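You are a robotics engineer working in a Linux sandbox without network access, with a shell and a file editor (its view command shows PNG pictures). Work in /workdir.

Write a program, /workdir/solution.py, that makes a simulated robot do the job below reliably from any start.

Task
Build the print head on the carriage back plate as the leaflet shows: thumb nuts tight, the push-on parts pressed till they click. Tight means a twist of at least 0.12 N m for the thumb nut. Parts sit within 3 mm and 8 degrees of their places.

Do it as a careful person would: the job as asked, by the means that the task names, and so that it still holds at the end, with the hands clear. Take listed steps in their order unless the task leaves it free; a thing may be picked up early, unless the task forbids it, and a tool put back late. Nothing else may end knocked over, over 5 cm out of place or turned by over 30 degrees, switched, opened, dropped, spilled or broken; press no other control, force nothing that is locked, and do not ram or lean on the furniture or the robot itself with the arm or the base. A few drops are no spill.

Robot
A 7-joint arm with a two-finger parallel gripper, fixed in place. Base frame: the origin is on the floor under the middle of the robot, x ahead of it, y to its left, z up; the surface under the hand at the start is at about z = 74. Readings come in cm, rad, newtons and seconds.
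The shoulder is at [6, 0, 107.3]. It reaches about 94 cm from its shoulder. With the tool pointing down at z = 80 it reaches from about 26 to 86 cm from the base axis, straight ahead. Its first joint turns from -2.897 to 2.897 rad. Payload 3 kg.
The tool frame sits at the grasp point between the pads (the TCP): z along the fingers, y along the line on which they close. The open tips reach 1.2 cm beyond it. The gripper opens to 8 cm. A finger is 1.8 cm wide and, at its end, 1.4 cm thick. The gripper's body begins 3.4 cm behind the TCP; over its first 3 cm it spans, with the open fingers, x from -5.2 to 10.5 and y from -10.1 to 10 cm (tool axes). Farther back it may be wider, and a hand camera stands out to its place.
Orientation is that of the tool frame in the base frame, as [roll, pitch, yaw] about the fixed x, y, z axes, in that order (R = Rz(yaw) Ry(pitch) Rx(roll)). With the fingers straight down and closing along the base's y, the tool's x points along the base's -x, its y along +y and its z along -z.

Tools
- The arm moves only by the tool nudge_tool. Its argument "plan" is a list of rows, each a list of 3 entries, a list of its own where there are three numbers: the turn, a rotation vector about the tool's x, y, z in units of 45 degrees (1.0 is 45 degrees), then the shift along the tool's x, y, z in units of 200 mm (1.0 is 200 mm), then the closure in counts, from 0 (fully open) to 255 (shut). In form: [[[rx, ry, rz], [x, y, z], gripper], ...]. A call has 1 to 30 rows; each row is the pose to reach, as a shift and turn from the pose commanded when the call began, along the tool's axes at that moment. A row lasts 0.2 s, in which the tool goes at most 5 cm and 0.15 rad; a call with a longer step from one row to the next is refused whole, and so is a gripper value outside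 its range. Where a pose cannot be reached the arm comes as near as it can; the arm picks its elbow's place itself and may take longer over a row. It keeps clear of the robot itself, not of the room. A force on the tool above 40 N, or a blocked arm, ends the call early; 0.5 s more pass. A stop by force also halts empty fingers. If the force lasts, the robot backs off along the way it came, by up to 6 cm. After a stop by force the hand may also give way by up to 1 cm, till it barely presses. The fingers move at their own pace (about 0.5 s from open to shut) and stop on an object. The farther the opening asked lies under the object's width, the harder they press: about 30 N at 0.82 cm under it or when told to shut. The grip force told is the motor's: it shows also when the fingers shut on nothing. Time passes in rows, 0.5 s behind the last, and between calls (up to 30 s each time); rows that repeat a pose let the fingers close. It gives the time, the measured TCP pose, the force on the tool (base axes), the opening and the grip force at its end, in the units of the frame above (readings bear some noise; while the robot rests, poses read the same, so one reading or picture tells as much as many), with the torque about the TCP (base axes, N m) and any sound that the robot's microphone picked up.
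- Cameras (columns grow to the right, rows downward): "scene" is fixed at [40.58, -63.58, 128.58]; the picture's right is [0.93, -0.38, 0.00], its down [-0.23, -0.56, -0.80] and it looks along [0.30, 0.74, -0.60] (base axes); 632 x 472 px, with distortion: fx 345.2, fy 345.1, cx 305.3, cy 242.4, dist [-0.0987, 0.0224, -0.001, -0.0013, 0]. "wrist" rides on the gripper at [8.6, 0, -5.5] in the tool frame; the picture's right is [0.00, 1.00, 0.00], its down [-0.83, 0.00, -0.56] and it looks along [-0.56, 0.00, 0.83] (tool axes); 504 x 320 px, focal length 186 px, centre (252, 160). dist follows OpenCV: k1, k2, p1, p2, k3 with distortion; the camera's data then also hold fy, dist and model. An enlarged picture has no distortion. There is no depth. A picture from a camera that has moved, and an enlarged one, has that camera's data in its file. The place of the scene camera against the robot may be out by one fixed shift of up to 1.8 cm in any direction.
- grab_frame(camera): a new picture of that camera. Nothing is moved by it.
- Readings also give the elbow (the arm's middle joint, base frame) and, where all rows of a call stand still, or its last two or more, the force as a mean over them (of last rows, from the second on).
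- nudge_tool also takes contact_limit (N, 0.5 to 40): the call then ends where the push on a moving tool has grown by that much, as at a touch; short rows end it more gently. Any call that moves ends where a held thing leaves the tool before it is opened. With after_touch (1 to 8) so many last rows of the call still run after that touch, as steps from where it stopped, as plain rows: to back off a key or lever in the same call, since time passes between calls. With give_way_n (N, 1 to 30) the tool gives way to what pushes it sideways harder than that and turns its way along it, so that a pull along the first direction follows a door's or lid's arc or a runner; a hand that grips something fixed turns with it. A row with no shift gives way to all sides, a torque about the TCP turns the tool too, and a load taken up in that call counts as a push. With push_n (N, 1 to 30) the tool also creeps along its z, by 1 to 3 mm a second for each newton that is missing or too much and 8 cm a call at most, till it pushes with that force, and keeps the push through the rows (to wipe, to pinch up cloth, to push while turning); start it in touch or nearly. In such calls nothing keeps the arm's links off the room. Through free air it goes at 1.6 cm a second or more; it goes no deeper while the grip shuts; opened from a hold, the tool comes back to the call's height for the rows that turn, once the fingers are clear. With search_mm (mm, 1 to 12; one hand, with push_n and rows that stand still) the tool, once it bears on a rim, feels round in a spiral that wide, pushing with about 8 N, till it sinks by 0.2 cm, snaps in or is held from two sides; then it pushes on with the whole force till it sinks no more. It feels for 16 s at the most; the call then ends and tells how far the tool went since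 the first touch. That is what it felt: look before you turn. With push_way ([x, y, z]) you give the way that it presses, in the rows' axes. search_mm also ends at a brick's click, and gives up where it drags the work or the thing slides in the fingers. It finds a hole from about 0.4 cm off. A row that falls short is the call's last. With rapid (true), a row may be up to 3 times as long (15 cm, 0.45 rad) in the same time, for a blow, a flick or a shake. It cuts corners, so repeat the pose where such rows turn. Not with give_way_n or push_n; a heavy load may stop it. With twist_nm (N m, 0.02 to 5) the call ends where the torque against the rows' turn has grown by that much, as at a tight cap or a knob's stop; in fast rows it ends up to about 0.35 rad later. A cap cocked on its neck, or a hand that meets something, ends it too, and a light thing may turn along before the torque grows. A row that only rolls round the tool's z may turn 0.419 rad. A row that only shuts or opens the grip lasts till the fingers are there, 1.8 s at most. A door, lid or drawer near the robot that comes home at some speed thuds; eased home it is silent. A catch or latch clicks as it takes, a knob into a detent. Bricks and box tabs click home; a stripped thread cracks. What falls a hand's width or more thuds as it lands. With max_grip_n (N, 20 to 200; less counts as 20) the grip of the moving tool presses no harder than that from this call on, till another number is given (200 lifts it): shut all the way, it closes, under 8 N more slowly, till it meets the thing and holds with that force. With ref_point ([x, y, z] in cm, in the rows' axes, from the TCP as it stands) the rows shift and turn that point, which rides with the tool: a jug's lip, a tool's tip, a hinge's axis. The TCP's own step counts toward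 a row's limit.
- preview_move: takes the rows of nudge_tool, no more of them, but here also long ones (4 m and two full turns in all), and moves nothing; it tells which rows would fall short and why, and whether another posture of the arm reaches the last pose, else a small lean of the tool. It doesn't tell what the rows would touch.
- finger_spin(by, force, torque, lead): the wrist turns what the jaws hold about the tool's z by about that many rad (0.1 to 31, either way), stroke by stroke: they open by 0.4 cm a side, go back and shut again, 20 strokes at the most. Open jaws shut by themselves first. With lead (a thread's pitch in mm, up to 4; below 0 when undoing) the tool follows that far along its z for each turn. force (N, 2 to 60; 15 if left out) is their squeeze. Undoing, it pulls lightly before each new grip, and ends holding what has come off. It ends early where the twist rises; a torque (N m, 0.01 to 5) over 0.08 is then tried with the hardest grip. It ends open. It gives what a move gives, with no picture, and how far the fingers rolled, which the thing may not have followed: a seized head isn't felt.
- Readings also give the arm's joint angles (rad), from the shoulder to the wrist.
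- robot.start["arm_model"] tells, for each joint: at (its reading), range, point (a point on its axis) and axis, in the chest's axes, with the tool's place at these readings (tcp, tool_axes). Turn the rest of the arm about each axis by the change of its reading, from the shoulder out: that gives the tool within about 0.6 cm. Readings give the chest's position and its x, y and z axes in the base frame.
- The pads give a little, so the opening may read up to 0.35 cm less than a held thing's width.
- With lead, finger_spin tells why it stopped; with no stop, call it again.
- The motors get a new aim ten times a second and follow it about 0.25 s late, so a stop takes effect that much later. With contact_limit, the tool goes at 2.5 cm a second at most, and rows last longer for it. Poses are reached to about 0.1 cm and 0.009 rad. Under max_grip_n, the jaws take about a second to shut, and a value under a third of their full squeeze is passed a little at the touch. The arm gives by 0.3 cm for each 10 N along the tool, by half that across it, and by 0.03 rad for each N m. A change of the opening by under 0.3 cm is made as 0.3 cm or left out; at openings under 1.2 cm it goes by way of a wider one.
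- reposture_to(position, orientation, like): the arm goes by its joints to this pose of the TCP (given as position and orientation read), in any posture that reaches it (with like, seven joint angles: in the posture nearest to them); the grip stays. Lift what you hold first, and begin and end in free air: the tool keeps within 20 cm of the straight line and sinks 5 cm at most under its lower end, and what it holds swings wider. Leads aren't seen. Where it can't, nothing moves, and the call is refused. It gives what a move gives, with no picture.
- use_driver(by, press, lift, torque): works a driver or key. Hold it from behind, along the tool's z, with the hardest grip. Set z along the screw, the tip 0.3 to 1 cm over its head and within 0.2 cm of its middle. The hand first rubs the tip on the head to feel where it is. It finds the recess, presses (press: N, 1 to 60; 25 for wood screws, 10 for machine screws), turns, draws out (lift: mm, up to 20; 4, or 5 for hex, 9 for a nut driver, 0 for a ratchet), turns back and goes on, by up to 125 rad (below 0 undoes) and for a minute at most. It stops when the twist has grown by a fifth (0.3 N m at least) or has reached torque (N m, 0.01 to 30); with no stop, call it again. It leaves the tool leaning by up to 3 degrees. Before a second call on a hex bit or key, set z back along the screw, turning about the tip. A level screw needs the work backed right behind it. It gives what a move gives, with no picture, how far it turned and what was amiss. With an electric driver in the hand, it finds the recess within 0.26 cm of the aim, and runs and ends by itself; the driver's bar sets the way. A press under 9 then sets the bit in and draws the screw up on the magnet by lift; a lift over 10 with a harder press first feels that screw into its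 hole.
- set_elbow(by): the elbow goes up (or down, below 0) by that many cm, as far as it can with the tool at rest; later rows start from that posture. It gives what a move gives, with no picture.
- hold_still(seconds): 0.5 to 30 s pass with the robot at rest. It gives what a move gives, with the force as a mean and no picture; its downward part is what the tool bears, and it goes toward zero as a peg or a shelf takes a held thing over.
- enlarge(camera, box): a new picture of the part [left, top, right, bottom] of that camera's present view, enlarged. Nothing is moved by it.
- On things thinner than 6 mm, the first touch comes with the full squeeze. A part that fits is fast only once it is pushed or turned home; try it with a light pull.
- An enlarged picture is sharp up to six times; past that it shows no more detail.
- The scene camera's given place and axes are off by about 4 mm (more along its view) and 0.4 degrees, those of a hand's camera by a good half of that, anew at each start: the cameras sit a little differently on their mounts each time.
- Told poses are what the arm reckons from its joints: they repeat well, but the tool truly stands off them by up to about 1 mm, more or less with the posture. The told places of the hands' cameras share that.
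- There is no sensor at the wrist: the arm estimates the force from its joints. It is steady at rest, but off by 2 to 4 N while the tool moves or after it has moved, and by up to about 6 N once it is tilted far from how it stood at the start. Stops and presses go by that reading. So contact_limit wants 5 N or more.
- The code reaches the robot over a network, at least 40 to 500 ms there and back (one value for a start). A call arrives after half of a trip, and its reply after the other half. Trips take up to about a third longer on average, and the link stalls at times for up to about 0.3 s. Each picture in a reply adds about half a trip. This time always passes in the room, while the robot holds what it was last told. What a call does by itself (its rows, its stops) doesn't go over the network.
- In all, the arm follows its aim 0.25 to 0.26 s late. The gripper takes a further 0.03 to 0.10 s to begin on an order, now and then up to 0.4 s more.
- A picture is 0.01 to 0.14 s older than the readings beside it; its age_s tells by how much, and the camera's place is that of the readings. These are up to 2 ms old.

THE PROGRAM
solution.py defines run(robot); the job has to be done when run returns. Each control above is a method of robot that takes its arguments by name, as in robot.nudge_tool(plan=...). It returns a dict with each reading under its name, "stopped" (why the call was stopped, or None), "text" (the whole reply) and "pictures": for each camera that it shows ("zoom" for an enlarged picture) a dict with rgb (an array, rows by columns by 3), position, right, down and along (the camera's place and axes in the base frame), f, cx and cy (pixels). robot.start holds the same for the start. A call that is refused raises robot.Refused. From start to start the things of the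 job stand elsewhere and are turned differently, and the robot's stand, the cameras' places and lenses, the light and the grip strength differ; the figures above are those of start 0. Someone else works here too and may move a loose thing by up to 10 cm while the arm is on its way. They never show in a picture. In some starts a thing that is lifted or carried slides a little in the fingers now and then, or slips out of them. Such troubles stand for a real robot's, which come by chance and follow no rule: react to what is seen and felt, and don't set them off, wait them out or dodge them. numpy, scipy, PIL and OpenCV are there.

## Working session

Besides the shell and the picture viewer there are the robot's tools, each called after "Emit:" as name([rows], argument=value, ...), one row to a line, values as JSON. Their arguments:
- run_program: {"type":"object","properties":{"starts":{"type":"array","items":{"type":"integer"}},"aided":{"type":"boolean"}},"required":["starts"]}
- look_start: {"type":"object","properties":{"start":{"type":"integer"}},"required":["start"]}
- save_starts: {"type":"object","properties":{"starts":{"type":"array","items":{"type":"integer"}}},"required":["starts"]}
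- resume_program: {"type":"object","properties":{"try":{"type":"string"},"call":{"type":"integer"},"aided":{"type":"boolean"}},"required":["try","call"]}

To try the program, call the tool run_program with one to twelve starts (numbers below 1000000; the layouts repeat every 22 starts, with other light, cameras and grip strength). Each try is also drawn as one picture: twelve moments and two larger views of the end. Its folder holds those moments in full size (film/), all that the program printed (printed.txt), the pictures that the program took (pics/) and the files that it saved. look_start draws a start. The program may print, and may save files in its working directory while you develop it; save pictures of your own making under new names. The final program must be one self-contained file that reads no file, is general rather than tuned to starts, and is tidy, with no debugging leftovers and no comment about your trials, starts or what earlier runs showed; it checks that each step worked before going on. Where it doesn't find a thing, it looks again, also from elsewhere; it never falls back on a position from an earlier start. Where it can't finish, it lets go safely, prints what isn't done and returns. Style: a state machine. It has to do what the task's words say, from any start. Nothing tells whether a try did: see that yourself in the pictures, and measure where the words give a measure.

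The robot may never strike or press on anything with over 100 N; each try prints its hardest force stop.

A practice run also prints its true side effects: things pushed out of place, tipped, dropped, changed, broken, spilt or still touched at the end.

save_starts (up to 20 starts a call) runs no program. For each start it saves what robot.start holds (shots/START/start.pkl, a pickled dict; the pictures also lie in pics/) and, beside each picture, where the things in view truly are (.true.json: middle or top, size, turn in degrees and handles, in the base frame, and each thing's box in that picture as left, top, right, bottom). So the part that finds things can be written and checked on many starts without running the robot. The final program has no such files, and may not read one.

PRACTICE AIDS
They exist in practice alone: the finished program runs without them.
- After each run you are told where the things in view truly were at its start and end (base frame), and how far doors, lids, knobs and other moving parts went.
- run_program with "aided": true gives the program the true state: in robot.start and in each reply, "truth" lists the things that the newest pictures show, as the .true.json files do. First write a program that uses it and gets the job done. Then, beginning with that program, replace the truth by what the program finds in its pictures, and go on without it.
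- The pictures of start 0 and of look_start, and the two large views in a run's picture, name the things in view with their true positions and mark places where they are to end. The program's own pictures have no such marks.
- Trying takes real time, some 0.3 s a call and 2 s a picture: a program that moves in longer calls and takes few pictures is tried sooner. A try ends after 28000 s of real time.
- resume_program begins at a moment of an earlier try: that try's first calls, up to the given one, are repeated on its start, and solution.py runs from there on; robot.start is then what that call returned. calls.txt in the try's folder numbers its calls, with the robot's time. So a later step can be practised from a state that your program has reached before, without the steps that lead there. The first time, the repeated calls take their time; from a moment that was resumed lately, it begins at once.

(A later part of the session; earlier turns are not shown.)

```bash
cd /workdir && cat src/g_plan.py
```

```text
# ----------------------------------------------------------------------------------------------
# What stands on the bench, and where the hand has room
# ----------------------------------------------------------------------------------------------

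CELL = 0.2
CELLS = 640
TALLEST_PART = 4.6
MARGINS = (0.0, 0.2, 0.4, 0.6, 1.0, 1.4)


class Bench:
    """The things on the bench, and a map of heights in which all that is neither wood nor a part is furniture."""

    def __init__(self, frame):
        self.holder, self.back = Thing(HOLDER, frame), Thing(BACK, frame)
        self.mounted = [self.back]
        self.loose = []
        self.failed = []  # poses of the tool at which a part could not be taken
        self.corner = frame[:2, 3] - CELL * CELLS / 2
        self.grid = np.dstack([self.corner + CELL * np.dstack(np.mgrid[:CELLS, :CELLS][::-1]), np.full((CELLS, CELLS), TABLE)])
        self.slant = np.full((CELLS, CELLS), np.inf)
        self.free = np.zeros((CELLS, CELLS), bool)
        self.furniture = np.zeros((CELLS, CELLS), np.float32)

    @property
    def things(self):
        return [self.holder, *self.mounted, *self.loose]

    def seat_of(self, step):
        return self.back.frame @ shift(*step.seat)

    def follow(self, thing, frame):
        """Shifts and turns the print head in its holder so that one of its parts lies under the frame."""
        change = level_change(thing.frame, frame)
        for part in self.mounted:
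            part.frame = change @ part.frame

    def add(self, thing):
        """Lists a loose part in place of any that were thought to be where it is."""
        self.loose = [other for other in self.loose if norm(other.middle - thing.middle) > 0.6 * thing.kind.radius] + [thing]

    def cells(self, points):
        columns, rows = np.moveaxis(np.clip((points[..., :2] - self.corner) / CELL + 0.5, 0, CELLS - 1).astype(int), -1, 0)
        return rows, columns

    def record(self, picture):
        """Takes note of where the bench is free; of all pictures, the one from most nearly above counts."""
        explained = bare_wood(tints_of(picture))
        for thing in self.things:
            explained |= grown(silhouette(picture, thing), 8)
        pixels = picture.project(self.grid)
        slant = np.linalg.norm(self.grid[..., :2] - picture.camera[:2, 3], axis=2)
        better = picture.inside(pixels) & (slant < self.slant + 0.5)
        self.slant[better] = slant[better]
        self.free[better] = sample(explained.astype(np.float32), pixels)[better] > 0.9
        for thing in self.things:
            self.free |= self._draw(np.zeros((CELLS, CELLS), np.float32), thing) > 0
        self._raise_furniture()

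    def _raise_furniture(self):
        """Furniture is taken to rise from its foot like a leaning leaflet, and large pieces to start with a wall."""
        seen = np.isfinite(self.slant)
        labels, _ = ndimage.label(ndimage.binary_opening(self.free & seen, disc(2)))
        floor = np.isin(labels, np.nonzero(np.bincount(labels.ravel())[1:] * CELL**2 > 300)[0] + 1)
        blocked = ndimage.binary_opening(~floor & seen, disc(1)).astype(np.uint8)
        large = np.zeros_like(blocked)
        for contour in cv2.findContours(blocked, cv2.RETR_EXTERNAL, cv2.CHAIN_APPROX_SIMPLE)[0]:
            hull = cv2.convexHull(contour)
            if cv2.contourArea(contour) * CELL**2 > 25:
                cv2.fillPoly(large, [hull if cv2.contourArea(hull) * CELL**2 < 400 else contour], 1)
        large = large[tuple(ndimage.distance_transform_edt(~seen, return_distances=False, return_indices=True))] | large
        depth = ndimage.distance_transform_edt(blocked | large) * CELL
        self.furniture = np.maximum((depth > 0) * (1.0 + 1.7 * depth), large * 4.4).clip(max=27).astype(np.float32)

    def _draw(self, heights, thing):
        for corners, _, _ in thing.kind.shape.solids:
            corners = apply(thing.frame, corners)
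            hull = cv2.convexHull(np.round((corners[:, :2] - self.corner) / CELL * 16).astype(np.int32))
            left, top, width, height = cv2.boundingRect(np.clip(hull // 16, 0, CELLS - 1))
            window = heights[top : top + height + 1, left : left + width + 1]
            solid = np.zeros(window.shape, np.float32)
            cv2.fillConvexPoly(solid, hull - 16 * np.int32([left, top]), corners[:, 2].max() - TABLE, shift=4)
            np.maximum(window, solid, out=window)
        return heights

    def heights(self, without=(), added=()):
        heights = self.furniture.copy()
        for thing in (*self.things, *added):
            if thing not in without:
                self._draw(heights, thing)
        return heights


class Room:
    """The room that the bench leaves, if some things are taken away and others are added."""

    def __init__(self, bench, without=(), added=()):
        self.bench = bench
        heights = bench.heights(without, added)
        self.layers = [TABLE + cv2.dilate(heights, disc(margin / CELL)) for margin in MARGINS]

    def around(self, points, below=0.0):
        """The widest margin that the points keep sideways; below zero, how deep they would strike something."""
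        cells = self.bench.cells(points)
        depths = [(layer[cells] + below - points[:, 2]).max() for layer in self.layers]
        return max((margin for margin, depth in zip(MARGINS, depths) if depth <= 0), default=-depths[0])

    def for_hand(self, tool, opening):
        points, below = hand_points(round(opening, 1))
        return self.around(apply(tool, points), below)

    def sight(self, tool, point):
        """Whether the camera has a free view of the point."""
        return self.around(np.linspace(point, apply(tool, (8.6, 0, -5.5)), 30)[3:]) >= 0.2

    def travel_height(self, start, end, opening, load=None):
        """The height of the tool at which it and the points that it carries pass over everything on the way."""
        points, below = hand_points(round(opening, 1))
        if load is not None:
            points, below = np.vstack([points, load]), np.concatenate([below, np.zeros(len(load))])
        least = TALLEST_PART if norm(end[:2, 3] - start[:2, 3]) > 3 else 0
        needs = []
        for tool in [start, *path(start, end, 1.2, 0.1)]:
            placed = apply(tool, points)
            ground = np.maximum(self.layers[4][self.bench.cells(placed)], TABLE + least)
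            needs.append(tool[2, 3] + (ground + below - placed[:, 2]).max())
        return max(needs) + 0.8


# ----------------------------------------------------------------------------------------------
# Choosing how to take a part and where to bring it
# ----------------------------------------------------------------------------------------------

SPARE_OPENING = 0.9
HOVER = 4.0
DRAG = 7.0
DRAG_OPENING = 1.0
LEANS = np.radians((0, 8, -8, 16, -16, 22, -22, 28, -28, -36))
SKEWS = np.radians((-50, -40, -30, -20, -10, 10, 20, 30, 40, 50))
RIGHTING_LEAN = math.radians(-50)
HEADINGS = np.arange(24) * FULL_TURN / 24


@dataclass
class Grasp:
    grip: Grip
    heading: float
    lean: float
    skew: float  # the angle by which the closing fingers turn the part
    tool: np.ndarray
    room: float = 0.0
    merit: float = 0.0

    @property
    def opening(self):
        return self.grip.width / math.cos(self.skew) + 2.8 * abs(math.tan(self.skew)) + SPARE_OPENING


def hand_over(point, heading, lean):
    """The pose of the tool above the point at which the fingertips are on its level."""
    return tool_pose(point + Z * (1.2 * math.cos(lean) + 0.9 * abs(math.sin(lean))), heading, lean)


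def grasp_of(thing, grip, heading, lean, skew):
    tips = apply(thing.frame, grip.point)
    if not thing.upright:
        low, high = thing.corners[:, 2].min(), thing.corners[:, 2].max()
        middle = thing.kind.middle.copy()
        if lean == RIGHTING_LEAN:
            middle[2] = max(middle[2], thing.kind.top - 0.5)
        tips = np.append((tips if grip.axis[2] else apply(thing.frame, middle))[:2], max(low + 0.15, high - 1.7))
    return Grasp(grip, heading, lean, skew, hand_over(tips, heading, lean))


def grasps(thing, room, leans, skews=(0,)):
    """All ways within reach to take the thing, the best first."""
    found = []
    for grip in thing.kind.grips:
        axis = thing.frame[:3, :3] @ grip.axis if thing.kind.period else np.cross(thing.frame[:3, 2], Z)
        if thing.upright and not thing.kind.period:
            headings = HEADINGS
        else:
            headings = [math.atan2(axis[1], axis[0]) + side * math.pi / 2 for side in SIDES] if abs(axis[2]) < 0.3 else []
        for heading, lean, skew in product(headings, leans, skews):
            grasp = grasp_of(thing, grip, heading + skew, lean, skew)
            if grasp.opening <= FULL_OPENING and in_reach(grasp.tool) and in_reach(shift(z=HOVER) @ grasp.tool):
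                failures = sum(norm(twist_between(tool, grasp.tool) * (1, 1, 1, 3, 3, 3)) < 1 for tool in room.bench.failed)
                grasp.room = room.for_hand(grasp.tool, grasp.opening) if failures < 2 else -math.inf
                effort = 0.6 * abs(lean) + abs(skew) + 0.06 * abs(wrist_roll(grasp.tool)) + 0.5 * failures
                grasp.merit = min(grasp.room, 1.0) + 0.3 * room.sight(grasp.tool, thing.middle) - effort
                found.append(grasp)
    return sorted(found, key=lambda grasp: -grasp.merit)


def best_seating(kind, seat, hold, width, room):
    """(merit, turn of the part on its seat) for a part that has the pose hold in the tool's frame."""
    options = []
    for angle in np.arange(0, FULL_TURN - 0.01, kind.period or FULL_TURN / 24):
        tool = seat @ turn(Z, angle) @ inverse(hold)
        if in_reach(tool):
            margin = room.for_hand(tool, width + 0.5)
            view = room.sight(tool, seat[:3, 3] + Z)
            options.append((min(margin, 0.6) + 0.3 * view - 0.1 * abs(wrist_roll(tool)), angle))
    return max(options, default=None)


@dataclass
class Plan:
    thing: Thing
    grasp: Grasp
    to_seat: bool  # if not, the part is set down where it can be taken better
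    turn_up: bool = False
    drag: np.ndarray = None  # if given, the part is not gripped but dragged so far

    def __post_init__(self):
        self.hold = inverse(nudged(self.grasp.tool, np.append(np.zeros(5), -self.grasp.skew))) @ self.thing.frame


def mounting_plan(thing, seat, room):
    """A plan that takes an upright part straight to its seat."""
    for grasp in grasps(thing, room, LEANS[:1]) if thing.upright else ():
        plan = Plan(thing, grasp, to_seat=True)
        if grasp.grip.mounts and grasp.room >= 0.2 and best_seating(thing.kind, seat, plan.hold, grasp.grip.width, room):
            return plan
    return None


def righting_plan(thing, room):
    """A plan that takes a fallen part from its top end with a steep lean, so that the hand can turn it up."""
    for grasp in grasps(thing, room, [RIGHTING_LEAN]):
        if grasp.room >= 0.2 and (thing.frame[:3, 2] @ direction(grasp.heading) > 0.7 or thing.frame[2, 2] < -0.7):
            return Plan(thing, grasp, to_seat=False, turn_up=True)
    return None


def shifting_plan(thing, room, least_room=0.2):
    """A plan that takes the part in whichever way there is."""
    for skews in ((0,), SKEWS):
        for grasp in grasps(thing, room, LEANS, skews):
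            if grasp.room >= least_room:
                return Plan(thing, grasp, to_seat=False)
    return None


def useful_plan(thing, seat, room):
    return mounting_plan(thing, seat, room) if thing.upright else righting_plan(thing, room)


def clearing_plan(thing, bench):
    """A plan that takes away a loose neighbour which keeps the hand from the part."""
    others = sorted((other for other in bench.loose if other is not thing), key=lambda other: norm(other.middle - thing.middle))
    near = [other for other in others[:6] if norm(other.middle - thing.middle) < 17]
    if shifting_plan(thing, Room(bench, [thing, *near])):
        for group in (group for count in (1, 2, 3) for group in combinations(near, count)):
            if shifting_plan(thing, Room(bench, [thing, *group])):
                plan = best_of(shifting_plan(other, Room(bench, [other])) for other in group)
                if plan:
                    return plan
    return None


def dragging_plan(thing, bench):
    """A plan that sets the fingertips behind the part and drags it to where it can be taken."""
    room, crowded = Room(bench, [thing]), Room(bench)
    outline = apply(thing.frame, thing.kind.shape.points) + 0.1 * Z
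    plans = []
    for heading, side in product(HEADINGS, SIDES):
        way = side * direction(heading)
        if min(room.around(outline + distance * way) for distance in np.arange(1, DRAG + 1)) < 0.2:
            continue
        rear = thing.middle - way * ((thing.middle - thing.corners) @ way).max()
        for lean, gap in product(LEANS, (1.3, 1.8, 2.3)):
            tool = hand_over((*(rear - gap * way)[:2], TABLE + 0.4), heading, lean)
            poses = [shift(*distance * way) @ tool for distance in np.linspace(0, gap + DRAG, 5)]
            if all(map(in_reach, poses)) and crowded.for_hand(tool, DRAG_OPENING) >= 0.2:
                margin = min(room.for_hand(one, DRAG_OPENING) for one in poses)
                if margin >= 0.2:
                    grasp = Grasp(Grip(X, DRAG_OPENING - SPARE_OPENING, ()), heading, lean, 0, tool, margin)
                    grasp.merit = min(margin, 1.0) - 0.6 * abs(lean) - 0.3 * norm(thing.middle[:2] - tool[:2, 3])
                    plans.append(Plan(thing, grasp, to_seat=False, drag=(gap - 0.9 + DRAG) * way))
                    break
    for plan in sorted(plans, key=lambda plan: -plan.grasp.merit):
        if shifting_plan(Thing(thing.kind, shift(*DRAG * unit(plan.drag)) @ thing.frame), room, 0.6):
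            return plan
    return None


def best_of(plans):
    return max(filter(None, plans), key=lambda plan: plan.grasp.merit + plan.to_seat + plan.thing.share, default=None)


def plan_for(things, seat, bench):
    """The most direct plan that brings one of the parts nearer to the seat; with no seat, out into the open."""
    rooms = [(thing, Room(bench, [thing])) for thing in things]
    return (
        (seat is not None and best_of(useful_plan(thing, seat, room) for thing, room in rooms))
        or best_of(shifting_plan(thing, room) for thing, room in rooms)
        or best_of(clearing_plan(thing, bench) for thing in things)
        or best_of(dragging_plan(thing, bench) for thing in things)
        or best_of(shifting_plan(thing, room, -0.3) for thing, room in rooms)
    )


def hemmed_in(bench, steps):
    """The loose parts that the hand would no longer get at when their turn comes."""
    found = []
    for thing in bench.loose:
        last = max(index for index, step in enumerate(steps) if step.kind is thing.kind)
        built = [Thing(step.kind, bench.seat_of(step)) for step in steps[:last]]
        if not shifting_plan(thing, Room(bench, bench.loose, built), 0.4):
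            found.append(thing)
    return found


def free_spots(bench, near):
    """Spots in easy reach with much room round them, the best first."""
    room = ndimage.distance_transform_edt((bench.heights() == 0) & np.isfinite(bench.slant))[::10, ::10].ravel() * CELL
    spots = bench.grid[::10, ::10].reshape(-1, 3)
    radii = np.linalg.norm(spots[:, :2] - SHOULDER[:2], axis=1)
    distances = sum(np.linalg.norm(spots - place, axis=1) for place in (near, bench.holder.middle))
    merits = np.minimum(room, 9) - 0.3 * np.maximum(np.abs(radii - 52) - 8, 0) - 0.04 * distances
    return spots[np.argsort(-merits)[:12]]


def gaps_below(tool, hold, plan):
    """How far the held part and the hand are above the bench."""
    points, below = hand_points(round(plan.grasp.opening, 1))
    part = apply(tool @ hold, plan.thing.kind.shape.corners)[:, 2].min()
    return np.array([part, (apply(tool, points)[:, 2] - below).min() - 0.1]) - TABLE


def setting_down(plan, hold, seat, bench):
    """The tool's pose at which the held part rests on a free spot, from where it can be taken further."""
    kind, room = plan.thing.kind, Room(bench)

    def mishap(lean):
        part, hand = gaps_below(tool_pose(TABLE * Z, 0, lean), hold, plan)
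        return plan.grasp.lean + math.pi / 2 - lean + 0.35 * max(part - hand, 0)

    lean = min(plan.grasp.lean + np.radians(np.arange(50, 91)), key=mishap) if plan.turn_up else plan.grasp.lean
    fallback = None
    for spot in free_spots(bench, plan.thing.middle):
        for heading in polar(spot)[1] + np.radians(sorted(range(-105, 196, 15), key=abs)):
            tool = tool_pose(spot, heading, lean)
            tool[2, 3] -= gaps_below(tool, hold, plan).min()
            clear = room.around(apply(shift(z=0.3) @ tool @ hold, kind.shape.points)) >= 1.0
            if clear and in_reach(tool) and room.for_hand(tool, plan.grasp.opening) >= 0.6:
                rest = settled(kind, tool @ hold)
                outward = direction(polar(spot)[1])
                if all(useful_plan(Thing(kind, shift(*side * 2 * outward) @ rest), seat, room) for side in SIDES):
                    return tool
                fallback = tool if fallback is None else fallback
    return fallback


def settled(kind, frame):
    """The pose in which the part comes to rest on the bench if it is let go."""
    axes = [side * axis for axis in np.eye(3) for side in SIDES]
    up = frame[:3, :3] @ max(axes, key=lambda axis: frame[2, :3] @ axis)
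    result = nudged(frame, np.concatenate([np.zeros(3), unit(np.cross(up, Z)) * math.acos(min(up[2], 1))]))
    return shift(z=TABLE - apply(result, kind.shape.corners)[:, 2].min()) @ result
```

Emit:
run_program(starts=[5,10,9,12,13,14])

```text
start 5: the program ran to its end; ended at 164 s after 102 calls; force stops 0; side effects: none; picture: runs/021_start5/film.png
truly, at the start (base frame, cm): carriage wheel middle [71.2, -1.9, 74.5], turned -57.0 degrees; wheel spacer middle [45.8, 12.7, 74.5], turned 140.0 degrees; carriage wheel middle [49.4, 24.9, 74.5], turned -27.0 degrees; carriage wheel middle [49.9, 8.1, 74.5], turned 70.0 degrees; wheel spacer middle [49.5, 20.1, 74.5], turned -19.0 degrees; carriage wheel middle [64.4, 24.4, 74.5], turned 176.0 degrees; carriage front plate middle [52.7, -13.0, 75.4], turned -92.0 degrees; hot end middle [75.4, 21.2, 75.1], turned 135.0 degrees; hot end fan middle [75.0, 12.8, 74.5], turned -167.0 degrees; thumb nut middle [42.8, -0.4, 74.6], turned -1.0 degrees; thumb nut middle [71.5, 3.2, 74.6], turned -67.0 degrees; thumb nut middle [44.0, 18.1, 74.6], turned -53.0 degrees; thumb nut middle [59.7, 24.2, 74.6], turned 161.0 degrees; hot end clamp middle [61.9, -14.7, 74.5], turned 71.0 degrees; fan shroud middle [45.1, -25.6, 76.3], turned -4.0 degrees; fan guard middle [34.6, 15.8, 74.4], turned 64.0 degrees
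truly, at the end (base frame, cm): wheel spacer middle [58.7, -1.3, 75.9], turned -162.0 degrees; carriage wheel middle [71.2, -1.9, 74.5], turned -57.0 degrees; wheel spacer middle [64.6, 0.0, 76.1], turned 129.0 degrees; carriage wheel middle [49.4, 24.9, 74.5], turned -27.0 degrees; wheel spacer middle [58.1, 9.9, 75.5], turned 146.0 degrees; carriage wheel middle [49.9, 8.1, 74.5], turned 70.0 degrees; wheel spacer middle [64.2, 9.2, 75.8], turned -47.0 degrees; carriage wheel middle [64.4, 24.4, 74.5], turned 176.0 degrees; carriage front plate middle [52.7, -13.0, 75.4], turned -92.0 degrees; hot end middle [75.4, 21.2, 75.1], turned 135.0 degrees; hot end fan middle [75.0, 12.8, 74.5], turned -167.0 degrees; thumb nut middle [42.8, -0.4, 74.6], turned -1.0 degrees; thumb nut middle [71.5, 3.2, 74.6], turned -67.0 degrees; thumb nut middle [44.0, 18.1, 74.6], turned -53.0 degrees; thumb nut middle [59.7, 24.2, 74.6], turned 161.0 degrees; hot end clamp middle [61.9, -14.7, 74.5], turned 71.0 degrees
Stopping: the hand does not get at the spacer
Not fitted: spacer, wheel, wheel, wheel, wheel, front plate, thumb nut, thumb nut, thumb nut, thumb nut, hot end, clamp, yellow duct, green duct, shroud, fan, guard
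done 3 real 128 cpu 14

start 10: the program ran to its end; ended at 889 s after 486 calls; force stops 0; side effects: fan cover tipped; fan cover was pushed out of place; picture: runs/021_start10/film.png
truly, at the start (base frame, cm): wheel spacer middle [3.5, 78.8, 74.5], turned 150.0 degrees; carriage wheel middle [6.8, 44.0, 74.5], turned 21.0 degrees; wheel spacer middle [-7.0, 60.8, 74.5], turned 29.0 degrees; carriage wheel middle [-10.4, 41.9, 74.5], turned 52.0 degrees; wheel spacer middle [22.2, 67.2, 74.5], turned -46.0 degrees; carriage wheel middle [7.7, 51.4, 74.5], turned -8.0 degrees; wheel spacer middle [18.8, 45.6, 74.5], turned 53.0 degrees; carriage wheel middle [-4.9, 76.0, 74.5], turned -171.0 degrees; carriage front plate middle [29.1, 57.3, 75.4], turned -1.0 degrees; hot end middle [30.2, 78.7, 75.1], turned -79.0 degrees; hot end fan middle [16.8, 52.3, 74.5], turned 71.0 degrees; thumb nut middle [-8.5, 53.3, 74.6], turned 5.0 degrees; thumb nut middle [18.1, 78.4, 74.6], turned 174.0 degrees; thumb nut middle [-7.9, 65.5, 74.6], turned -166.0 degrees; thumb nut middle [2.8, 39.2, 74.6], turned 67.0 degrees; hot end clamp middle [13.4, 71.9, 74.5], turned 173.0 degrees
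truly, at the end (base frame, cm): wheel spacer middle [13.1, 64.0, 75.5], turned 63.0 degrees; carriage front plate middle [8.5, 60.5, 78.4], turned 0.0 degrees; hot end middle [8.5, 61.2, 79.2], turned 1.0 degrees; hot end fan middle [16.8, 52.3, 74.5], turned 71.0 degrees; thumb nut middle [2.9, 58.0, 78.8], turned 15.0 degrees; thumb nut middle [14.1, 58.0, 78.8], turned -171.0 degrees; thumb nut middle [3.9, 64.0, 78.8], turned -180.0 degrees; thumb nut middle [13.1, 64.0, 78.8], turned 66.0 degrees; hot end clamp middle [8.5, 63.8, 79.4], turned 0.0 degrees; fan shroud middle [34.3, 66.3, 76.3], turned -97.0 degrees; fan guard middle [-2.4, 70.2, 74.4], turned 122.0 degrees; yellow air duct middle [47.5, 57.6, 75.1], turned -89.0 degrees; green air duct middle [20.8, 71.8, 75.1], turned -141.0 degrees; fan cover middle [47.3, 61.6, 76.4], turned -84.0 degrees; carriage back plate middle [8.5, 61.0, 76.7], turned 0.0 degrees; control board leaflet middle [63.0, 91.8, 87.3], turned 0.0 degrees
Stopping: the hand does not get at the yellow duct
Not fitted: yellow duct, green duct, shroud, fan, guard
done 15 real 1617 cpu 37

start 9: the program ran to its end; ended at 1088 s after 567 calls; force stops 0; side effects: none; picture: runs/021_start9/film.png
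truly, at the start (base frame, cm): wheel spacer middle [37.2, 65.3, 74.5], turned -30.0 degrees; carriage wheel middle [14.9, 64.3, 74.5], turned -125.0 degrees; carriage wheel middle [4.3, 48.6, 74.5], turned 23.0 degrees; wheel spacer middle [45.8, 68.9, 74.5], turned 128.0 degrees; carriage wheel middle [37.5, 49.0, 74.5], turned 139.0 degrees; carriage wheel middle [36.4, 72.9, 74.5], turned 60.0 degrees; carriage front plate middle [42.4, 40.9, 75.4], turned 42.0 degrees; hot end middle [20.4, 50.1, 75.1], turned 30.0 degrees; hot end fan middle [24.8, 83.5, 74.5], turned -87.0 degrees; thumb nut middle [14.8, 74.0, 74.6], turned 30.0 degrees; thumb nut middle [11.1, 77.5, 74.6], turned -108.0 degrees; thumb nut middle [40.9, 75.2, 74.6], turned -96.0 degrees; thumb nut middle [40.9, 68.3, 74.6], turned -25.0 degrees; hot end clamp middle [46.5, 61.3, 74.5], turned -101.0 degrees; fan shroud middle [61.0, 52.2, 76.3], turned 163.0 degrees; fan guard middle [31.5, 79.1, 74.4], turned -70.0 degrees
truly, at the end (base frame, cm): carriage front plate middle [27.6, 65.2, 78.4], turned -45.0 degrees; hot end middle [28.1, 65.6, 79.2], turned -44.0 degrees; hot end fan middle [28.0, 65.6, 81.5], turned -135.0 degrees; thumb nut middle [26.8, 70.9, 78.8], turned 45.0 degrees; thumb nut middle [33.3, 64.3, 78.8], turned -138.0 degrees; thumb nut middle [29.8, 59.4, 78.8], turned 128.0 degrees; thumb nut middle [21.9, 67.3, 78.8], turned 34.0 degrees; fan shroud middle [28.0, 65.5, 80.4], turned 135.0 degrees; fan guard middle [28.0, 65.5, 82.4], turned 135.0 degrees; yellow air duct middle [23.7, 64.4, 79.2], turned -45.0 degrees; green air duct middle [26.8, 61.3, 79.2], turned -45.0 degrees; print head leaflet middle [49.0, 86.5, 87.3], turned -46.0 degrees; fan cover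 middle [55.9, 38.2, 76.9], turned -135.0 degrees
The print head is built.
done 20 real 1898 cpu 35

start 12: the program ran to its end; ended at 947 s after 493 calls; force stops 0; side effects: none; picture: runs/021_start12/film.png
truly, at the start (base frame, cm): wheel spacer middle [69.4, 2.2, 74.5], turned -15.0 degrees; carriage wheel middle [76.7, 14.5, 74.5], turned 125.0 degrees; wheel spacer middle [67.9, 26.5, 74.5], turned -69.0 degrees; carriage wheel middle [44.9, 24.8, 74.5], turned 133.0 degrees; carriage wheel middle [50.4, 17.6, 74.5], turned 155.0 degrees; wheel spacer middle [51.4, -4.4, 74.5], turned -101.0 degrees; carriage wheel middle [57.6, 30.7, 74.5], turned -134.0 degrees; carriage front plate middle [61.9, -9.9, 75.4], turned -85.0 degrees; hot end middle [74.2, 33.4, 75.1], turned -165.0 degrees; hot end fan middle [41.4, -4.7, 74.5], turned 132.0 degrees; thumb nut middle [72.7, 5.9, 74.6], turned -151.0 degrees; thumb nut middle [72.2, 17.6, 74.6], turned -153.0 degrees; thumb nut middle [44.6, 6.6, 74.6], turned -66.0 degrees; thumb nut middle [52.7, 5.4, 74.6], turned 97.0 degrees; hot end clamp middle [72.9, -4.0, 74.5], turned 4.0 degrees; fan shroud middle [76.6, -12.4, 76.3], turned 129.0 degrees
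truly, at the end (base frame, cm): carriage wheel middle [58.1, 5.9, 76.5], turned 172.0 degrees; carriage front plate middle [60.6, 11.5, 78.4], turned -90.0 degrees; hot end middle [61.3, 11.4, 79.2], turned -89.0 degrees; hot end fan middle [61.1, 11.5, 81.5], turned 90.0 degrees; thumb nut middle [58.1, 5.9, 78.8], turned -121.0 degrees; thumb nut middle [58.1, 17.1, 78.8], turned -153.0 degrees; thumb nut middle [64.1, 16.1, 78.8], turned -67.0 degrees; thumb nut middle [64.1, 6.9, 78.8], turned 112.0 degrees; hot end clamp middle [63.9, 11.5, 79.4], turned 90.0 degrees; fan shroud middle [61.1, 11.5, 80.4], turned 90.0 degrees; fan guard middle [61.1, 11.5, 82.4], turned -90.0 degrees; yellow air duct middle [57.3, 13.7, 79.2], turned -90.0 degrees; green air duct middle [57.3, 9.3, 79.2], turned -90.0 degrees; carriage back plate middle [61.1, 11.5, 76.7], turned -90.0 degrees; print head leaflet middle [91.9, 11.5, 87.3], turned -90.0 degrees; fan cover middle [61.5, -27.5, 76.9], turned -180.0 degrees
The print head is built.
done 20 real 1749 cpu 29

start 13: the program ran to its end; ended at 841 s after 477 calls; force stops 0; side effects: none; picture: runs/021_start13/film.png
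truly, at the start (base frame, cm): carriage wheel middle [62.6, 36.5, 74.5], turned 14.0 degrees; wheel spacer middle [47.3, 22.8, 74.5], turned 167.0 degrees; carriage wheel middle [56.9, 31.6, 74.5], turned -28.0 degrees; carriage wheel middle [71.7, 12.0, 74.5], turned -140.0 degrees; wheel spacer middle [46.9, 2.5, 74.5], turned -180.0 degrees; carriage wheel middle [51.5, 31.2, 74.5], turned 51.0 degrees; carriage front plate middle [38.6, 6.1, 75.4], turned -88.0 degrees; hot end middle [50.2, -14.4, 75.1], turned -70.0 degrees; hot end fan middle [60.9, 1.8, 74.5], turned -106.0 degrees; thumb nut middle [51.0, 19.4, 74.6], turned 18.0 degrees; thumb nut middle [53.1, 4.1, 74.6], turned -75.0 degrees; thumb nut middle [77.4, 9.9, 74.6], turned -13.0 degrees; hot end clamp middle [42.6, 24.8, 74.5], turned -76.0 degrees; fan shroud middle [69.3, -5.8, 76.3], turned 155.0 degrees; fan guard middle [74.0, 35.1, 74.4], turned 11.0 degrees; yellow air duct middle [66.9, -14.4, 75.1], turned -103.0 degrees
truly, at the end (base frame, cm): carriage front plate middle [60.6, 16.5, 78.4], turned -90.0 degrees; hot end middle [61.3, 16.4, 79.2], turned -90.0 degrees; hot end fan middle [61.2, 16.4, 81.5], turned -90.0 degrees; thumb nut middle [64.1, 11.9, 78.8], turned 63.0 degrees; thumb nut middle [58.1, 22.1, 78.8], turned -44.0 degrees; thumb nut middle [58.1, 10.9, 78.8], turned -88.0 degrees; thumb nut middle [64.1, 21.1, 78.8], turned 41.0 degrees; hot end clamp middle [63.9, 16.5, 79.4], turned -90.0 degrees; fan shroud middle [61.1, 16.5, 80.4], turned 90.0 degrees; fan guard middle [61.1, 16.5, 82.4], turned 90.0 degrees; yellow air duct middle [57.3, 18.6, 79.2], turned -90.0 degrees; green air duct middle [57.3, 14.3, 79.2], turned -90.0 degrees; carriage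 back plate middle [61.1, 16.5, 76.7], turned -90.0 degrees; print head leaflet middle [91.9, 16.5, 87.3], turned -90.0 degrees; fan cover middle [61.5, -22.5, 76.9], turned -180.0 degrees
The print head is built.
done 20 real 1657 cpu 29

start 14: the program ran to its end; ended at 1028 s after 562 calls; force stops 0; side effects: none; picture: runs/021_start14/film.png
truly, at the start (base frame, cm): wheel spacer middle [48.2, 23.8, 74.5], turned 64.0 degrees; carriage wheel middle [42.2, 33.3, 74.5], turned 168.0 degrees; wheel spacer middle [76.0, 42.9, 74.5], turned -68.0 degrees; carriage wheel middle [53.1, 39.8, 74.5], turned -130.0 degrees; carriage wheel middle [74.8, 12.6, 74.5], turned 43.0 degrees; wheel spacer middle [63.9, -8.1, 74.5], turned 29.0 degrees; carriage wheel middle [68.9, 15.9, 74.5], turned 30.0 degrees; carriage front plate middle [66.3, 2.9, 75.4], turned -87.0 degrees; hot end middle [53.7, -5.9, 75.1], turned -50.0 degrees; hot end fan middle [75.5, 26.5, 74.5], turned 152.0 degrees; thumb nut middle [74.0, 17.9, 74.6], turned -127.0 degrees; thumb nut middle [68.3, 35.4, 74.6], turned -97.0 degrees; thumb nut middle [39.5, 38.7, 74.6], turned -16.0 degrees; thumb nut middle [51.9, 30.7, 74.6], turned 43.0 degrees; hot end clamp middle [60.1, 35.7, 74.5], turned -112.0 degrees; fan shroud middle [74.6, -9.3, 76.3], turned -166.0 degrees
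truly, at the end (base frame, cm): carriage wheel middle [58.0, 27.1, 76.5], turned 105.0 degrees; carriage front plate middle [60.6, 21.4, 78.4], turned -90.0 degrees; hot end middle [61.2, 21.4, 79.2], turned -90.0 degrees; hot end fan middle [75.5, 26.5, 74.5], turned 152.0 degrees; thumb nut middle [58.1, 15.9, 78.8], turned -97.0 degrees; thumb nut middle [64.1, 16.9, 78.8], turned -111.0 degrees; thumb nut middle [58.0, 27.1, 78.8], turned -35.0 degrees; thumb nut middle [64.0, 26.1, 78.8], turned 6.0 degrees; hot end clamp middle [63.9, 21.4, 79.4], turned -90.0 degrees; fan shroud middle [61.1, 21.4, 80.4], turned 90.0 degrees; fan guard middle [44.4, 18.6, 74.4], turned 84.0 degrees; yellow air duct middle [57.3, 23.6, 79.2], turned -90.0 degrees; green air duct middle [57.3, 19.2, 79.2], turned -90.0 degrees; fan cover middle [61.5, -17.5, 76.9], turned -180.0 degrees; control board leaflet middle [91.9, -33.0, 87.3], turned -90.0 degrees; fuse holder middle [53.5, -49.8, 74.6], turned -90.0 degrees
Stopping: the hand does not get at the fan
Not fitted: fan, guard
done 18 real 1850 cpu 63
```

```bash
cd /workdir && cut -c1-220 runs/021_start5/log.txt | tail -50
```

```text
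48 survey 20 missing [] early []
-- call 29 real 40
48 approach spacer [49.47 20.14 74.50] seat [.00 .00 1.00] 1.31 0.00 0 1.40
56 close look 0.70 [.02 -.11 -.00 .000 -.000 .000] #9
61 gripped 1.10 30.50 [-.02 .04 .02 .002 -.002 -.001]
64 held 1.00 [-.03 .00 -.02 .000 -.008 .000] [.05 .03 .01] #10
64 base back plate 0.92 [48.00] [.02 -.02 .00 -.000 -.000 -.000] #11
66 over [.02 .02 -.02 .000 .001 .001]
71 lower -0.01 of 4.02 [.07 -.04 -.01 -.001 -.001 -.001] [-1.90 -1.20 5.50]  
74 base back plate 0.84 [64.00] [.05 -.02 -.00 -.000 -.000 .000] #12
74 CHECK spacer 0.86 [96.00] [-.04 -.09 .16 .004 -.004 .000] #13
-- call 43 real 57
74 approach spacer [45.80 12.81 74.50] seat [-.00 -.00 1.00] 1.05 0.00 0 1.40
78 close look 0.72 [.03 -.11 .00 .000 -.000 -.000] #14
83 gripped 1.09 30.40 [-.01 -.02 -.00 .001 .001 .000]
86 held 1.00 [.04 .00 -.06 .000 -.010 .000] [.05 .03 .01] #15
86 base back plate 1.00 [48.00] [-.02 .01 -.00 .000 -.000 -.001] #16
88 over [-.03 -.01 -.02 -.002 -.003 .003]
92 lower 2.44 of 4.02 [.02 .02 2.44 -.002 -.003 .003] [-2.10 .30 .20]  row 14: touch
94 base back plate 0.86 [64.00] [-.12 .04 -.00 -.000 -.000 -.000] #17
94 CHECK spacer 0.90 [94.00] [-.06 -.04 .10 .004 -.008 .000] #18
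-- call 57 real 72
94 approach spacer [66.19 17.72 74.50] seat [-.00 -.00 1.00] 1.57 0.00 0 0.20
98 close look 0.69 [.08 .05 .00 .000 .000 -.000] #19
103 gripped 1.06 31.20 [.02 -.01 -.00 .004 -.002 -.002]
106 held 1.00 [.03 .01 -.00 -.000 -.010 .000] [.05 .03 .01] #20
106 base back plate 0.98 [50.00] [.07 .02 -.00 -.000 -.000 .000] #21
108 over [.07 .02 -.03 .001 -.001 -.001]
113 lower -0.00 of 4.02 [.00 .04 -.00 .001 -.001 -.001] [-1.40 -.30 5.40]  
116 base back plate 0.92 [64.00] [.01 .05 -.00 -.000 -.000 -.000] #22
116 CHECK spacer 0.86 [94.00] [-.00 -.05 .11 .007 -.004 -.000] #23
-- call 71 real 90
116 approach spacer [81.36 30.74 74.50] shift [.00 -.00 1.00] 0.00 0.28 0 1.00
121 close look 0.86 [.01 -.04 -.01 .000 .000 .000] #24
126 gripped 1.08 31.00 [.00 -.03 -.02 -.000 -.004 -.002]
130 held 0.98 [.12 .00 -.12 .000 -.003 -.000] [.04 .03 .01] #25
134 set down [54.55 34.50 75.61] True 1.89 -0.05 [.10 .60 .80] [-.00 -.00 1.00]
-- call 84 real 103
136 approach spacer [54.44 34.39 74.50] seat [-.00 -.00 1.00] 1.31 0.00 0 1.40
139 close look 0.66 [.08 .06 -.00 -.000 -.000 .000] #26
144 gripped 1.06 31.00 [-.05 .02 -.01 -.001 -.003 -.002]
148 held 1.00 [.06 .01 -.01 .000 -.005 .000] [.05 .03 .01] #27
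148 base back plate 0.96 [50.00] [-.07 -.02 -.00 -.000 -.000 -.001] #28
149 over [.04 .03 .02 -.001 .001 .002]
152 lower 4.00 of 4.02 [.09 .01 4.00 .000 .002 .004] [-2.70 .10 .60]  row 9: touch
154 nudge 3.43 [.05 -.01 3.43 .000 .002 .004] [-.60 .70 -.20]  
157 lower 1.50 of 4.02 [.07 .03 1.50 -.001 .004 .004] [-1.20 .10 1.60]  row 8: touch
157 LOST spacer [58.14 1.01 77.91] rel [5.47 -2.44 3.90] from [54.51 34.45 75.42]  row 8: touch
160 scan [58.14 1.01 74.00] [('spacer', [67.1, 0.4, 74.6], 0.56), ('spacer', [66.4, 11.4, 74.6], 0.65)] [] #29
-- call 100 real 126
```

```bash
cd /workdir && cut -c1-220 runs/021_start10/log.txt | grep -v stroke | tail -70; echo; cut -c1-220 runs/021_start14/log.txt | tail -40
```

```text
628 approach thumb nut [18.13 78.48 74.65] shift [.00 .00 1.00] 1.83 0.14 0 1.40
634 close look 0.86 [-.05 .01 -.01 -.000 .000 .000] #90
638 gripped 1.88 27.50 [.08 .03 .01 -.004 -.005 -.003]
642 held 0.89 [.05 -.01 -.05 .001 .001 -.001] [.03 .02 .00] #91
646 set down [28.53 54.51 75.88] True 1.84 -0.01 [.60 -.70 .10] [-.00 .01 1.00]
-- call 367 real 1213
648 approach thumb nut [28.57 54.50 74.65] seat [-.00 .00 1.00] 1.83 0.00 0 1.40
650 close look 0.94 [.04 .01 .01 .001 .000 -.000] #92
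654 gripped 1.91 27.10 [-.02 .02 -.03 .003 .003 .001]
658 held 0.99 [-.06 -.02 -.00 -.000 -.015 -.000] [.04 .03 .01] #93
658 base back plate 1.00 [34.00] [.01 -.08 .00 -.000 .000 .000] #94
659 over [.06 .04 .00 -.006 -.004 .000]
662 lower 0.48 of 0.92 [.01 .06 .48 -.004 -.003 .001] [.10 -1.20 -.70]  row 13: touch
665 started 0.46 1.91 [.10 -.60 -1.40]  
738 base back plate 0.00 [.00] [-.24 -.24 .00 .000 .000 .000] #95
738 CHECK thumb nut 0.94 [141.00] [.00 .01 .13 -.005 .001 -.000] #96
742 base front plate 0.85 [632.00] [-.07 -.01 .01 -.000 .000 .004] #97
-- call 401 real 1476
742 approach hot end [30.65 43.68 75.08] seat [.00 .00 1.00] 0.56 0.00 0 1.40
746 close look 0.64 [.76 .08 -.01 .001 .000 -.124] #98
746 lies otherwise 0.79 [.31 .10 .01 -.001 -.001 -.016] #99
-- call 404 real 1478
746 approach hot end [31.71 43.85 75.09] seat [-.00 .00 1.00] 0.42 0.00 0 1.40
748 close look 0.81 [-.06 -.03 .01 .000 -.000 -.004] #100
753 gripped 2.15 26.90 [.02 .01 -.01 -.004 -.006 -.001]
756 held 0.84 [-.02 -.01 -.00 .001 -.003 .001] [.04 .01 .00] #101
756 base front plate 0.89 [106.00] [.03 .02 -.02 -.000 .000 .004] #102
758 over [-.03 .00 .04 .004 .001 .001]
762 lower 0.16 of 1.30 [.00 .03 .16 .011 .001 .001] [.20 -1.40 4.40]  
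764 base front plate 0.80 [438.00] [-.01 .04 .03 -.000 .000 -.000] #103
764 CHECK hot end 0.81 [734.00] [.00 -.04 .09 -.004 .003 .006] #104
-- call 417 real 1500
764 approach clamp [13.09 71.91 74.47] shift [-.00 1.00 .00] 4.60 0.00 0 1.00
773 close look 0.85 [.29 -.13 .01 -.002 -.001 -.001] #105
779 gripped 4.47 27.60 [-.01 .01 -.03 -.003 -.000 -.006]
790 held 0.76 [.06 -.00 -.04 -.002 -.014 .001] [.01 .01 .00] #106
793 set down [4.53 44.51 75.31] False 1.81 -0.01 [1.40 -2.80 4.00] [-.00 1.00 -.01]
-- call 432 real 1532
796 approach clamp [4.49 44.54 74.47] right [.00 1.00 .00] -3.10 -0.87 0 1.00
804 close look 0.82 [-.02 .04 .03 .000 .000 -.000] #107
809 gripped 4.47 27.20 [-.00 -.04 -.01 .002 .004 -.003]
819 held 0.80 [-.06 -.02 .05 .001 -.100 .000] [.02 .01 .01] #108
822 set down [4.53 46.51 76.33] True 1.82 0.06 [.10 .00 -1.40] [-.00 .08 1.00]
-- call 446 real 1557
825 approach clamp [5.32 46.64 75.29] seat [.00 -.00 1.00] 3.43 0.00 0 1.40
832 close look 0.89 [-.24 .13 -.03 -.001 .002 -.028] #109
838 gripped 4.47 27.20 [-.03 -.02 .08 -.000 -.000 .003]
843 held 0.79 [-.02 -.01 -.06 -.002 -.019 .001] [.01 .01 .01] #110
843 base front plate 0.82 [224.00] [.02 -.02 .00 .000 -.000 .001] #111
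844 over [-.02 -.02 .02 .002 .001 -.003]
848 lower 0.16 of 1.20 [.01 .07 .16 .005 .001 -.003] [.50 -2.00 7.20]  
850 ! heard: snap
850 press 23 0.02 [.04 .07 .02 .010 .001 -.003] [.00 -.90 8.00]  
853 base front plate 0.80 [49.00] [.04 .04 -.00 -.000 .000 -.005] #112
853 CHECK clamp 0.87 [208.00] [-.01 .06 .02 .024 .001 -.000] #113
-- call 462 real 1589
853 approach yellow duct [41.39 63.32 75.10] shift [.00 -.00 1.00] 0.23 0.00 -0.52 1.00
858 close look 0.96 [.11 -.08 -.01 .001 -.000 -.023] #114
862 gripped 0.00 20.40 [.03 -.03 .01 .001 .002 .001]
863 back off 4.23 [.03 -.03 .01 .001 .002 .001]  
867 gone yellow duct [41.51 63.25 75.09] 0.24
867 scan [41.51 63.25 74.00] [('yellow duct', [43.1, 62.5, 75.1], 0.9)] [('guard', [27.0, 84.0], 0.41), ('spacer', [54.0, 67.0], 0.49)] #115
-- call 473 real 1601
867 approach yellow duct [43.05 62.52 75.10] shift [.00 -.00 1.00] 0.09 0.14 -0.52 1.00
874 close look 0.89 [.04 -.01 -.02 .000 -.000 .005] #116
879 gripped 2.44 27.00 [.00 -.01 .08 .002 -.003 -.002]
882 ! stopped in row 4: the held thing left the tool; the commanded pose is now the measured one
882 LOST yellow duct [37.17 59.28 81.49] rel [28.63 -1.40 7.44] from [42.46 61.41 75.91]  row 4: the held thing left the tool
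884 scan [37.17 59.28 74.00] [('yellow duct', [47.6, 57.7, 75.1], 0.8)] [] #117
-- call 484 real 1615

946 gone spacer [66.83 -28.66 74.60] 0.31
946 scan [72.50 -20.51 74.07] [('fan', [65.8, -27.3, 76.0], 0.6), ('fan', [66.7, -29.8, 76.0], 0.79), ('spacer', [66.8, -26.4, 74.6], 0.79), ('spacer', [66.7, -24.1, 74.6], 0.74), ('spacer', [63.9, -24.1, 74.6], 0.69)] [
-- call 521 real 1789
946 approach fan [66.72 -29.84 76.00] shift [-.00 1.00 -.00] -3.66 0.00 -0.52 0.60
954 close look 0.21 [-.30 .88 .00 .000 -.000 -.077] #139
962 gone fan [65.82 -27.29 76.00] 0.31
962 gone spacer [66.76 -26.39 74.60] 0.42
962 gone spacer [63.90 -24.12 74.60] 0.28
962 scan [66.72 -29.84 74.00] [] [('green duct', [66.0, -53.0], 0.46), ('spacer', [66.0, -48.0], 0.55), ('spacer', [66.0, -41.0], 0.47), ('spacer', [66.0, -26.0], 0.52), ('spacer', [55.0, -42.0], 0.47), ('spacer', [67.0,
965 scan [58.65 -25.87 74.00] [('spacer', [55.2, -41.5, 74.6], 0.66), ('spacer', [55.0, -35.5, 74.6], 0.62), ('spacer', [55.3, -24.6, 74.6], 0.58), ('spacer', [54.9, -27.2, 74.6], 0.65), ('spacer', [55.0, -32.2, 74.6], 0
972 scan [74.80 -33.81 74.00] [('spacer', [67.0, -38.5, 74.6], 0.66), ('spacer', [66.7, -41.1, 74.6], 0.73)] [('spacer', [66.0, -48.0], 0.55)] #142
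-- call 532 real 1810
977 scan [84.06 38.33 74.00] [] [('spacer', [83.0, 42.0], 0.45), ('spacer', [83.0, 63.0], 0.5), ('spacer', [83.0, 48.0], 0.41)] #143
-- call 534 real 1813
982 scan [23.54 54.68 74.00] [] [] #144
-- call 536 real 1816
988 scan [84.33 38.24 74.00] [] [('fan', [85.0, 38.0], 0.4), ('spacer', [83.0, 63.0], 0.49), ('spacer', [83.0, 42.0], 0.49)] #145
-- call 538 real 1819
991 scan [85.32 1.29 74.00] [('spacer', [84.0, 1.5, 74.6], 0.63), ('spacer', [92.9, 4.0, 74.6], 0.57)] [('front plate', [89.0, 14.0], 0.41), ('hot end', [88.0, 14.0], 0.5), ('fan', [96.0, 0.0], 0.41), ('spacer', [100.0, 
-- call 540 real 1823
998 scan [40.54 44.50 74.07] [] [] #147
-- call 542 real 1826
1001 scan [40.53 21.50 74.07] [] [] #148
-- call 544 real 1828
1004 scan [40.51 -1.50 74.07] [] [] #149
-- call 546 real 1831
1006 scan [58.51 -1.50 74.07] [] [('hot end', [64.0, -18.0], 0.46), ('wheel', [69.0, -16.0], 0.41)] #150
-- call 548 real 1833
1010 scan [58.53 21.50 74.07] [] [('guard', [84.0, 20.0], 0.41)] #151
-- call 550 real 1835
1012 scan [58.54 44.50 74.07] [] [('spacer', [83.0, 47.0], 0.43)] #152
-- call 552 real 1837
1015 scan [76.54 44.49 74.07] [] [('spacer', [83.0, 42.0], 0.43), ('spacer', [83.0, 63.0], 0.93), ('spacer', [83.0, 34.0], 0.41), ('spacer', [83.0, 34.0], 0.42)] #153
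-- call 554 real 1839
1018 scan [76.53 21.49 74.07] [] [('spacer', [82.0, 7.0], 0.42)] #154
-- call 556 real 1842
1021 scan [76.51 -1.51 74.07] [('spacer', [82.9, -12.4, 74.6], 0.66)] [('fan', [87.0, 1.0], 0.41), ('spacer', [82.0, -17.0], 0.43)] #155
-- call 558 real 1844
1023 scan [72.50 -20.51 74.07] [('fan', [66.7, -28.9, 76.0], 0.76), ('spacer', [66.7, -32.6, 74.6], 0.65), ('spacer', [66.8, -26.1, 74.6], 0.74), ('spacer', [63.9, -24.0, 74.6], 0.69), ('spacer', [65.5, -24.0, 74.6], 0.6
-- call 560 real 1848
```

```bash
cd /workdir && grep -n "" runs/021_start14/log.txt | cut -c1-260 | sed -n '1,14p'; grep -v stroke runs/021_start14/log.txt | cut -c1-240 | sed -n '/CHECK shroud/,$p' | head -30; grep -n "LOST\|back off\|gone\|lies other\|no room" runs/021_start{9,12,13,14,10}/log.txt | cut -c1-220
```

```text
1:1 jig guess [.20 .21] [92.73 20.78 73.95] -3.06
2:1 jig guess [.52 .82] [60.56 21.53 74.01] -1.57
3:11 jig [60.53 21.49 74.07] -1.57 [.84 .90 .80] [-.03 -.03 .06 -.001 -.001 .000] [.00 -.00 .00 .000 .001 .000] [8.51 .05 -5.75] 0.00
4:16 scan [40.54 44.50 74.07] [('wheel', [42.1, 33.3, 74.5], 0.7), ('thumb nut', [39.5, 38.7, 74.7], 0.98), ('thumb nut', [51.8, 30.7, 74.6], 0.98), ('spacer', [48.2, 23.9, 74.5], 0.68)] [('wheel', [53.0, 40.0], 0.62), ('spacer', [53.0, 40.0], 0.74)] #0
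5:18 scan [40.53 21.50 74.07] [('guard', [44.4, 18.6, 74.4], 0.93)] [('wheel', [53.0, 40.0], 0.67), ('spacer', [53.0, 40.0], 0.46)] #1
6:21 scan [40.51 -1.50 74.07] [('spacer', [53.2, -6.6, 74.5], 0.61)] [('hot end', [54.0, -19.0], 0.5), ('hot end', [54.0, -20.0], 0.57), ('green duct', [53.0, 10.0], 0.48)] #2
7:24 scan [58.51 -1.50 74.07] [('front plate', [66.4, 2.8, 75.4], 0.75), ('hot end', [53.8, -5.8, 75.1], 0.69), ('green duct', [53.7, 10.9, 75.1], 0.85), ('wheel', [68.9, 15.8, 74.5], 0.71), ('spacer', [63.8, -8.0, 74.5], 0.71)] [('hot end', [54.0, -19.0], 0.4
8:28 scan [58.53 21.50 74.07] [('clamp', [60.2, 35.6, 74.5], 0.95), ('thumb nut', [68.4, 35.3, 74.6], 0.96)] [('clamp', [59.0, 36.0], 0.55)] #4
9:31 scan [58.54 44.50 74.07] [('wheel', [53.1, 39.7, 74.5], 0.81)] [] #5
10:33 scan [76.54 44.49 74.07] [('spacer', [76.5, 42.9, 74.5], 0.6)] [('fan', [75.0, 27.0], 0.75), ('fan', [85.0, 37.0], 0.43), ('spacer', [83.0, 34.0], 0.52)] #6
11:36 scan [76.53 21.49 74.07] [('guard', [75.5, 26.7, 74.4], 0.6), ('wheel', [74.8, 12.7, 74.5], 0.71), ('thumb nut', [73.9, 18.1, 74.6], 0.91)] [('spacer', [74.0, 7.0], 0.54)] #7
12:39 scan [76.51 -1.51 74.07] [('shroud', [74.6, -9.3, 76.3], 0.72), ('yellow duct', [77.0, -3.0, 75.1], 0.74), ('spacer', [74.5, 6.8, 74.5], 0.75)] [('hot end', [70.0, -19.0], 0.51)] #8
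13:44 gone spacer [76.51 42.93 74.50] 0.42
14:44 scan [75.48 26.53 74.00] [('spacer', [76.0, 42.9, 74.5], 0.83)] [('spacer', [83.0, 12.0], 0.44)] #9
905 CHECK shroud 0.90 [450.00] [.08 -.01 -.03 .002 -.006 .001] #124
-- call 493 real 1756
908 scan [75.48 26.53 74.00] [] [('spacer', [83.0, 12.0], 0.45)] #125
-- call 495 real 1758
911 scan [85.06 37.16 74.00] [] [('spacer', [83.0, 42.0], 0.45), ('spacer', [83.0, 34.0], 0.49), ('spacer', [82.0, 36.0], 0.46)] #126
-- call 497 real 1761
914 scan [74.38 12.25 74.00] [('spacer', [83.3, 0.9, 74.6], 0.61)] [] #127
-- call 499 real 1763
916 scan [54.57 17.39 74.00] [] [] #128
-- call 501 real 1765
919 scan [40.54 44.50 74.07] [] [] #129
-- call 503 real 1767
922 scan [40.53 21.50 74.07] [] [] #130
-- call 505 real 1769
925 scan [40.51 -1.50 74.07] [] [] #131
-- call 507 real 1771
927 scan [58.51 -1.50 74.07] [] [('hot end', [64.0, -18.0], 0.42)] #132
-- call 509 real 1773
931 scan [58.53 21.50 74.07] [] [('guard', [84.0, 20.0], 0.44)] #133
-- call 511 real 1776
934 scan [58.54 44.50 74.07] [] [] #134
-- call 513 real 1778
938 scan [76.54 44.49 74.07] [] [('spacer', [83.0, 42.0], 0.46), ('spacer', [83.0, 34.0], 0.42), ('spacer', [83.0, 39.0], 0.48), ('spacer', [83.0, 62.0], 1.0)] #135
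-- call 515 real 1780
940 scan [76.53 21.49 74.07] [] [('hot end', [86.0, 9.0], 0.44), ('spacer', [82.0, 7.0], 0.45)] #136
-- call 517 real 1783
944 gone spacer [83.33 .87 74.60] 0.38
944 scan [76.51 -1.51 74.07] [('spacer', [82.9, 1.1, 74.6], 0.75)] [('fan', [85.0, 1.0], 0.45), ('spacer', [82.0, -17.0], 0.4), ('spacer', [83.0, -13.0], 0.54)] #137
-- call 519 real 1786
946 gone spacer [66.83 -28.66 74.60] 0.31
runs/021_start9/log.txt:12:51 gone spacer [30.35 77.57 74.50] 0.39
runs/021_start9/log.txt:14:54 gone spacer [28.21 94.84 74.60] 0.42
runs/021_start14/log.txt:13:44 gone spacer [76.51 42.93 74.50] 0.42
runs/021_start14/log.txt:127:275 LOST thumb nut [55.50 32.45 82.59] rel [-10.95 -5.03 8.52] from [39.51 38.75 75.75]  row 6: the held thing left the tool
runs/021_start14/log.txt:335:944 gone spacer [83.33 .87 74.60] 0.38
runs/021_start14/log.txt:338:946 gone spacer [66.83 -28.66 74.60] 0.31
runs/021_start14/log.txt:343:962 gone fan [65.82 -27.29 76.00] 0.31
runs/021_start14/log.txt:344:962 gone spacer [66.76 -26.39 74.60] 0.42
runs/021_start14/log.txt:345:962 gone spacer [63.90 -24.12 74.60] 0.28
runs/021_start10/log.txt:141:313 LOST front plate [29.15 57.74 81.66] rel [20.61 -2.89 7.61] from [29.17 57.79 76.39]  row 2: the held thing left the tool
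runs/021_start10/log.txt:249:746 lies otherwise 0.79 [.31 .10 .01 -.001 -.001 -.016] #99
runs/021_start10/log.txt:288:863 back off 4.23 [.03 -.03 .01 .001 .002 .001]  
runs/021_start10/log.txt:289:867 gone yellow duct [41.51 63.25 75.09] 0.24
runs/021_start10/log.txt:296:882 LOST yellow duct [37.17 59.28 81.49] rel [28.63 -1.40 7.44] from [42.46 61.41 75.91]  row 4: the held thing left the tool
```

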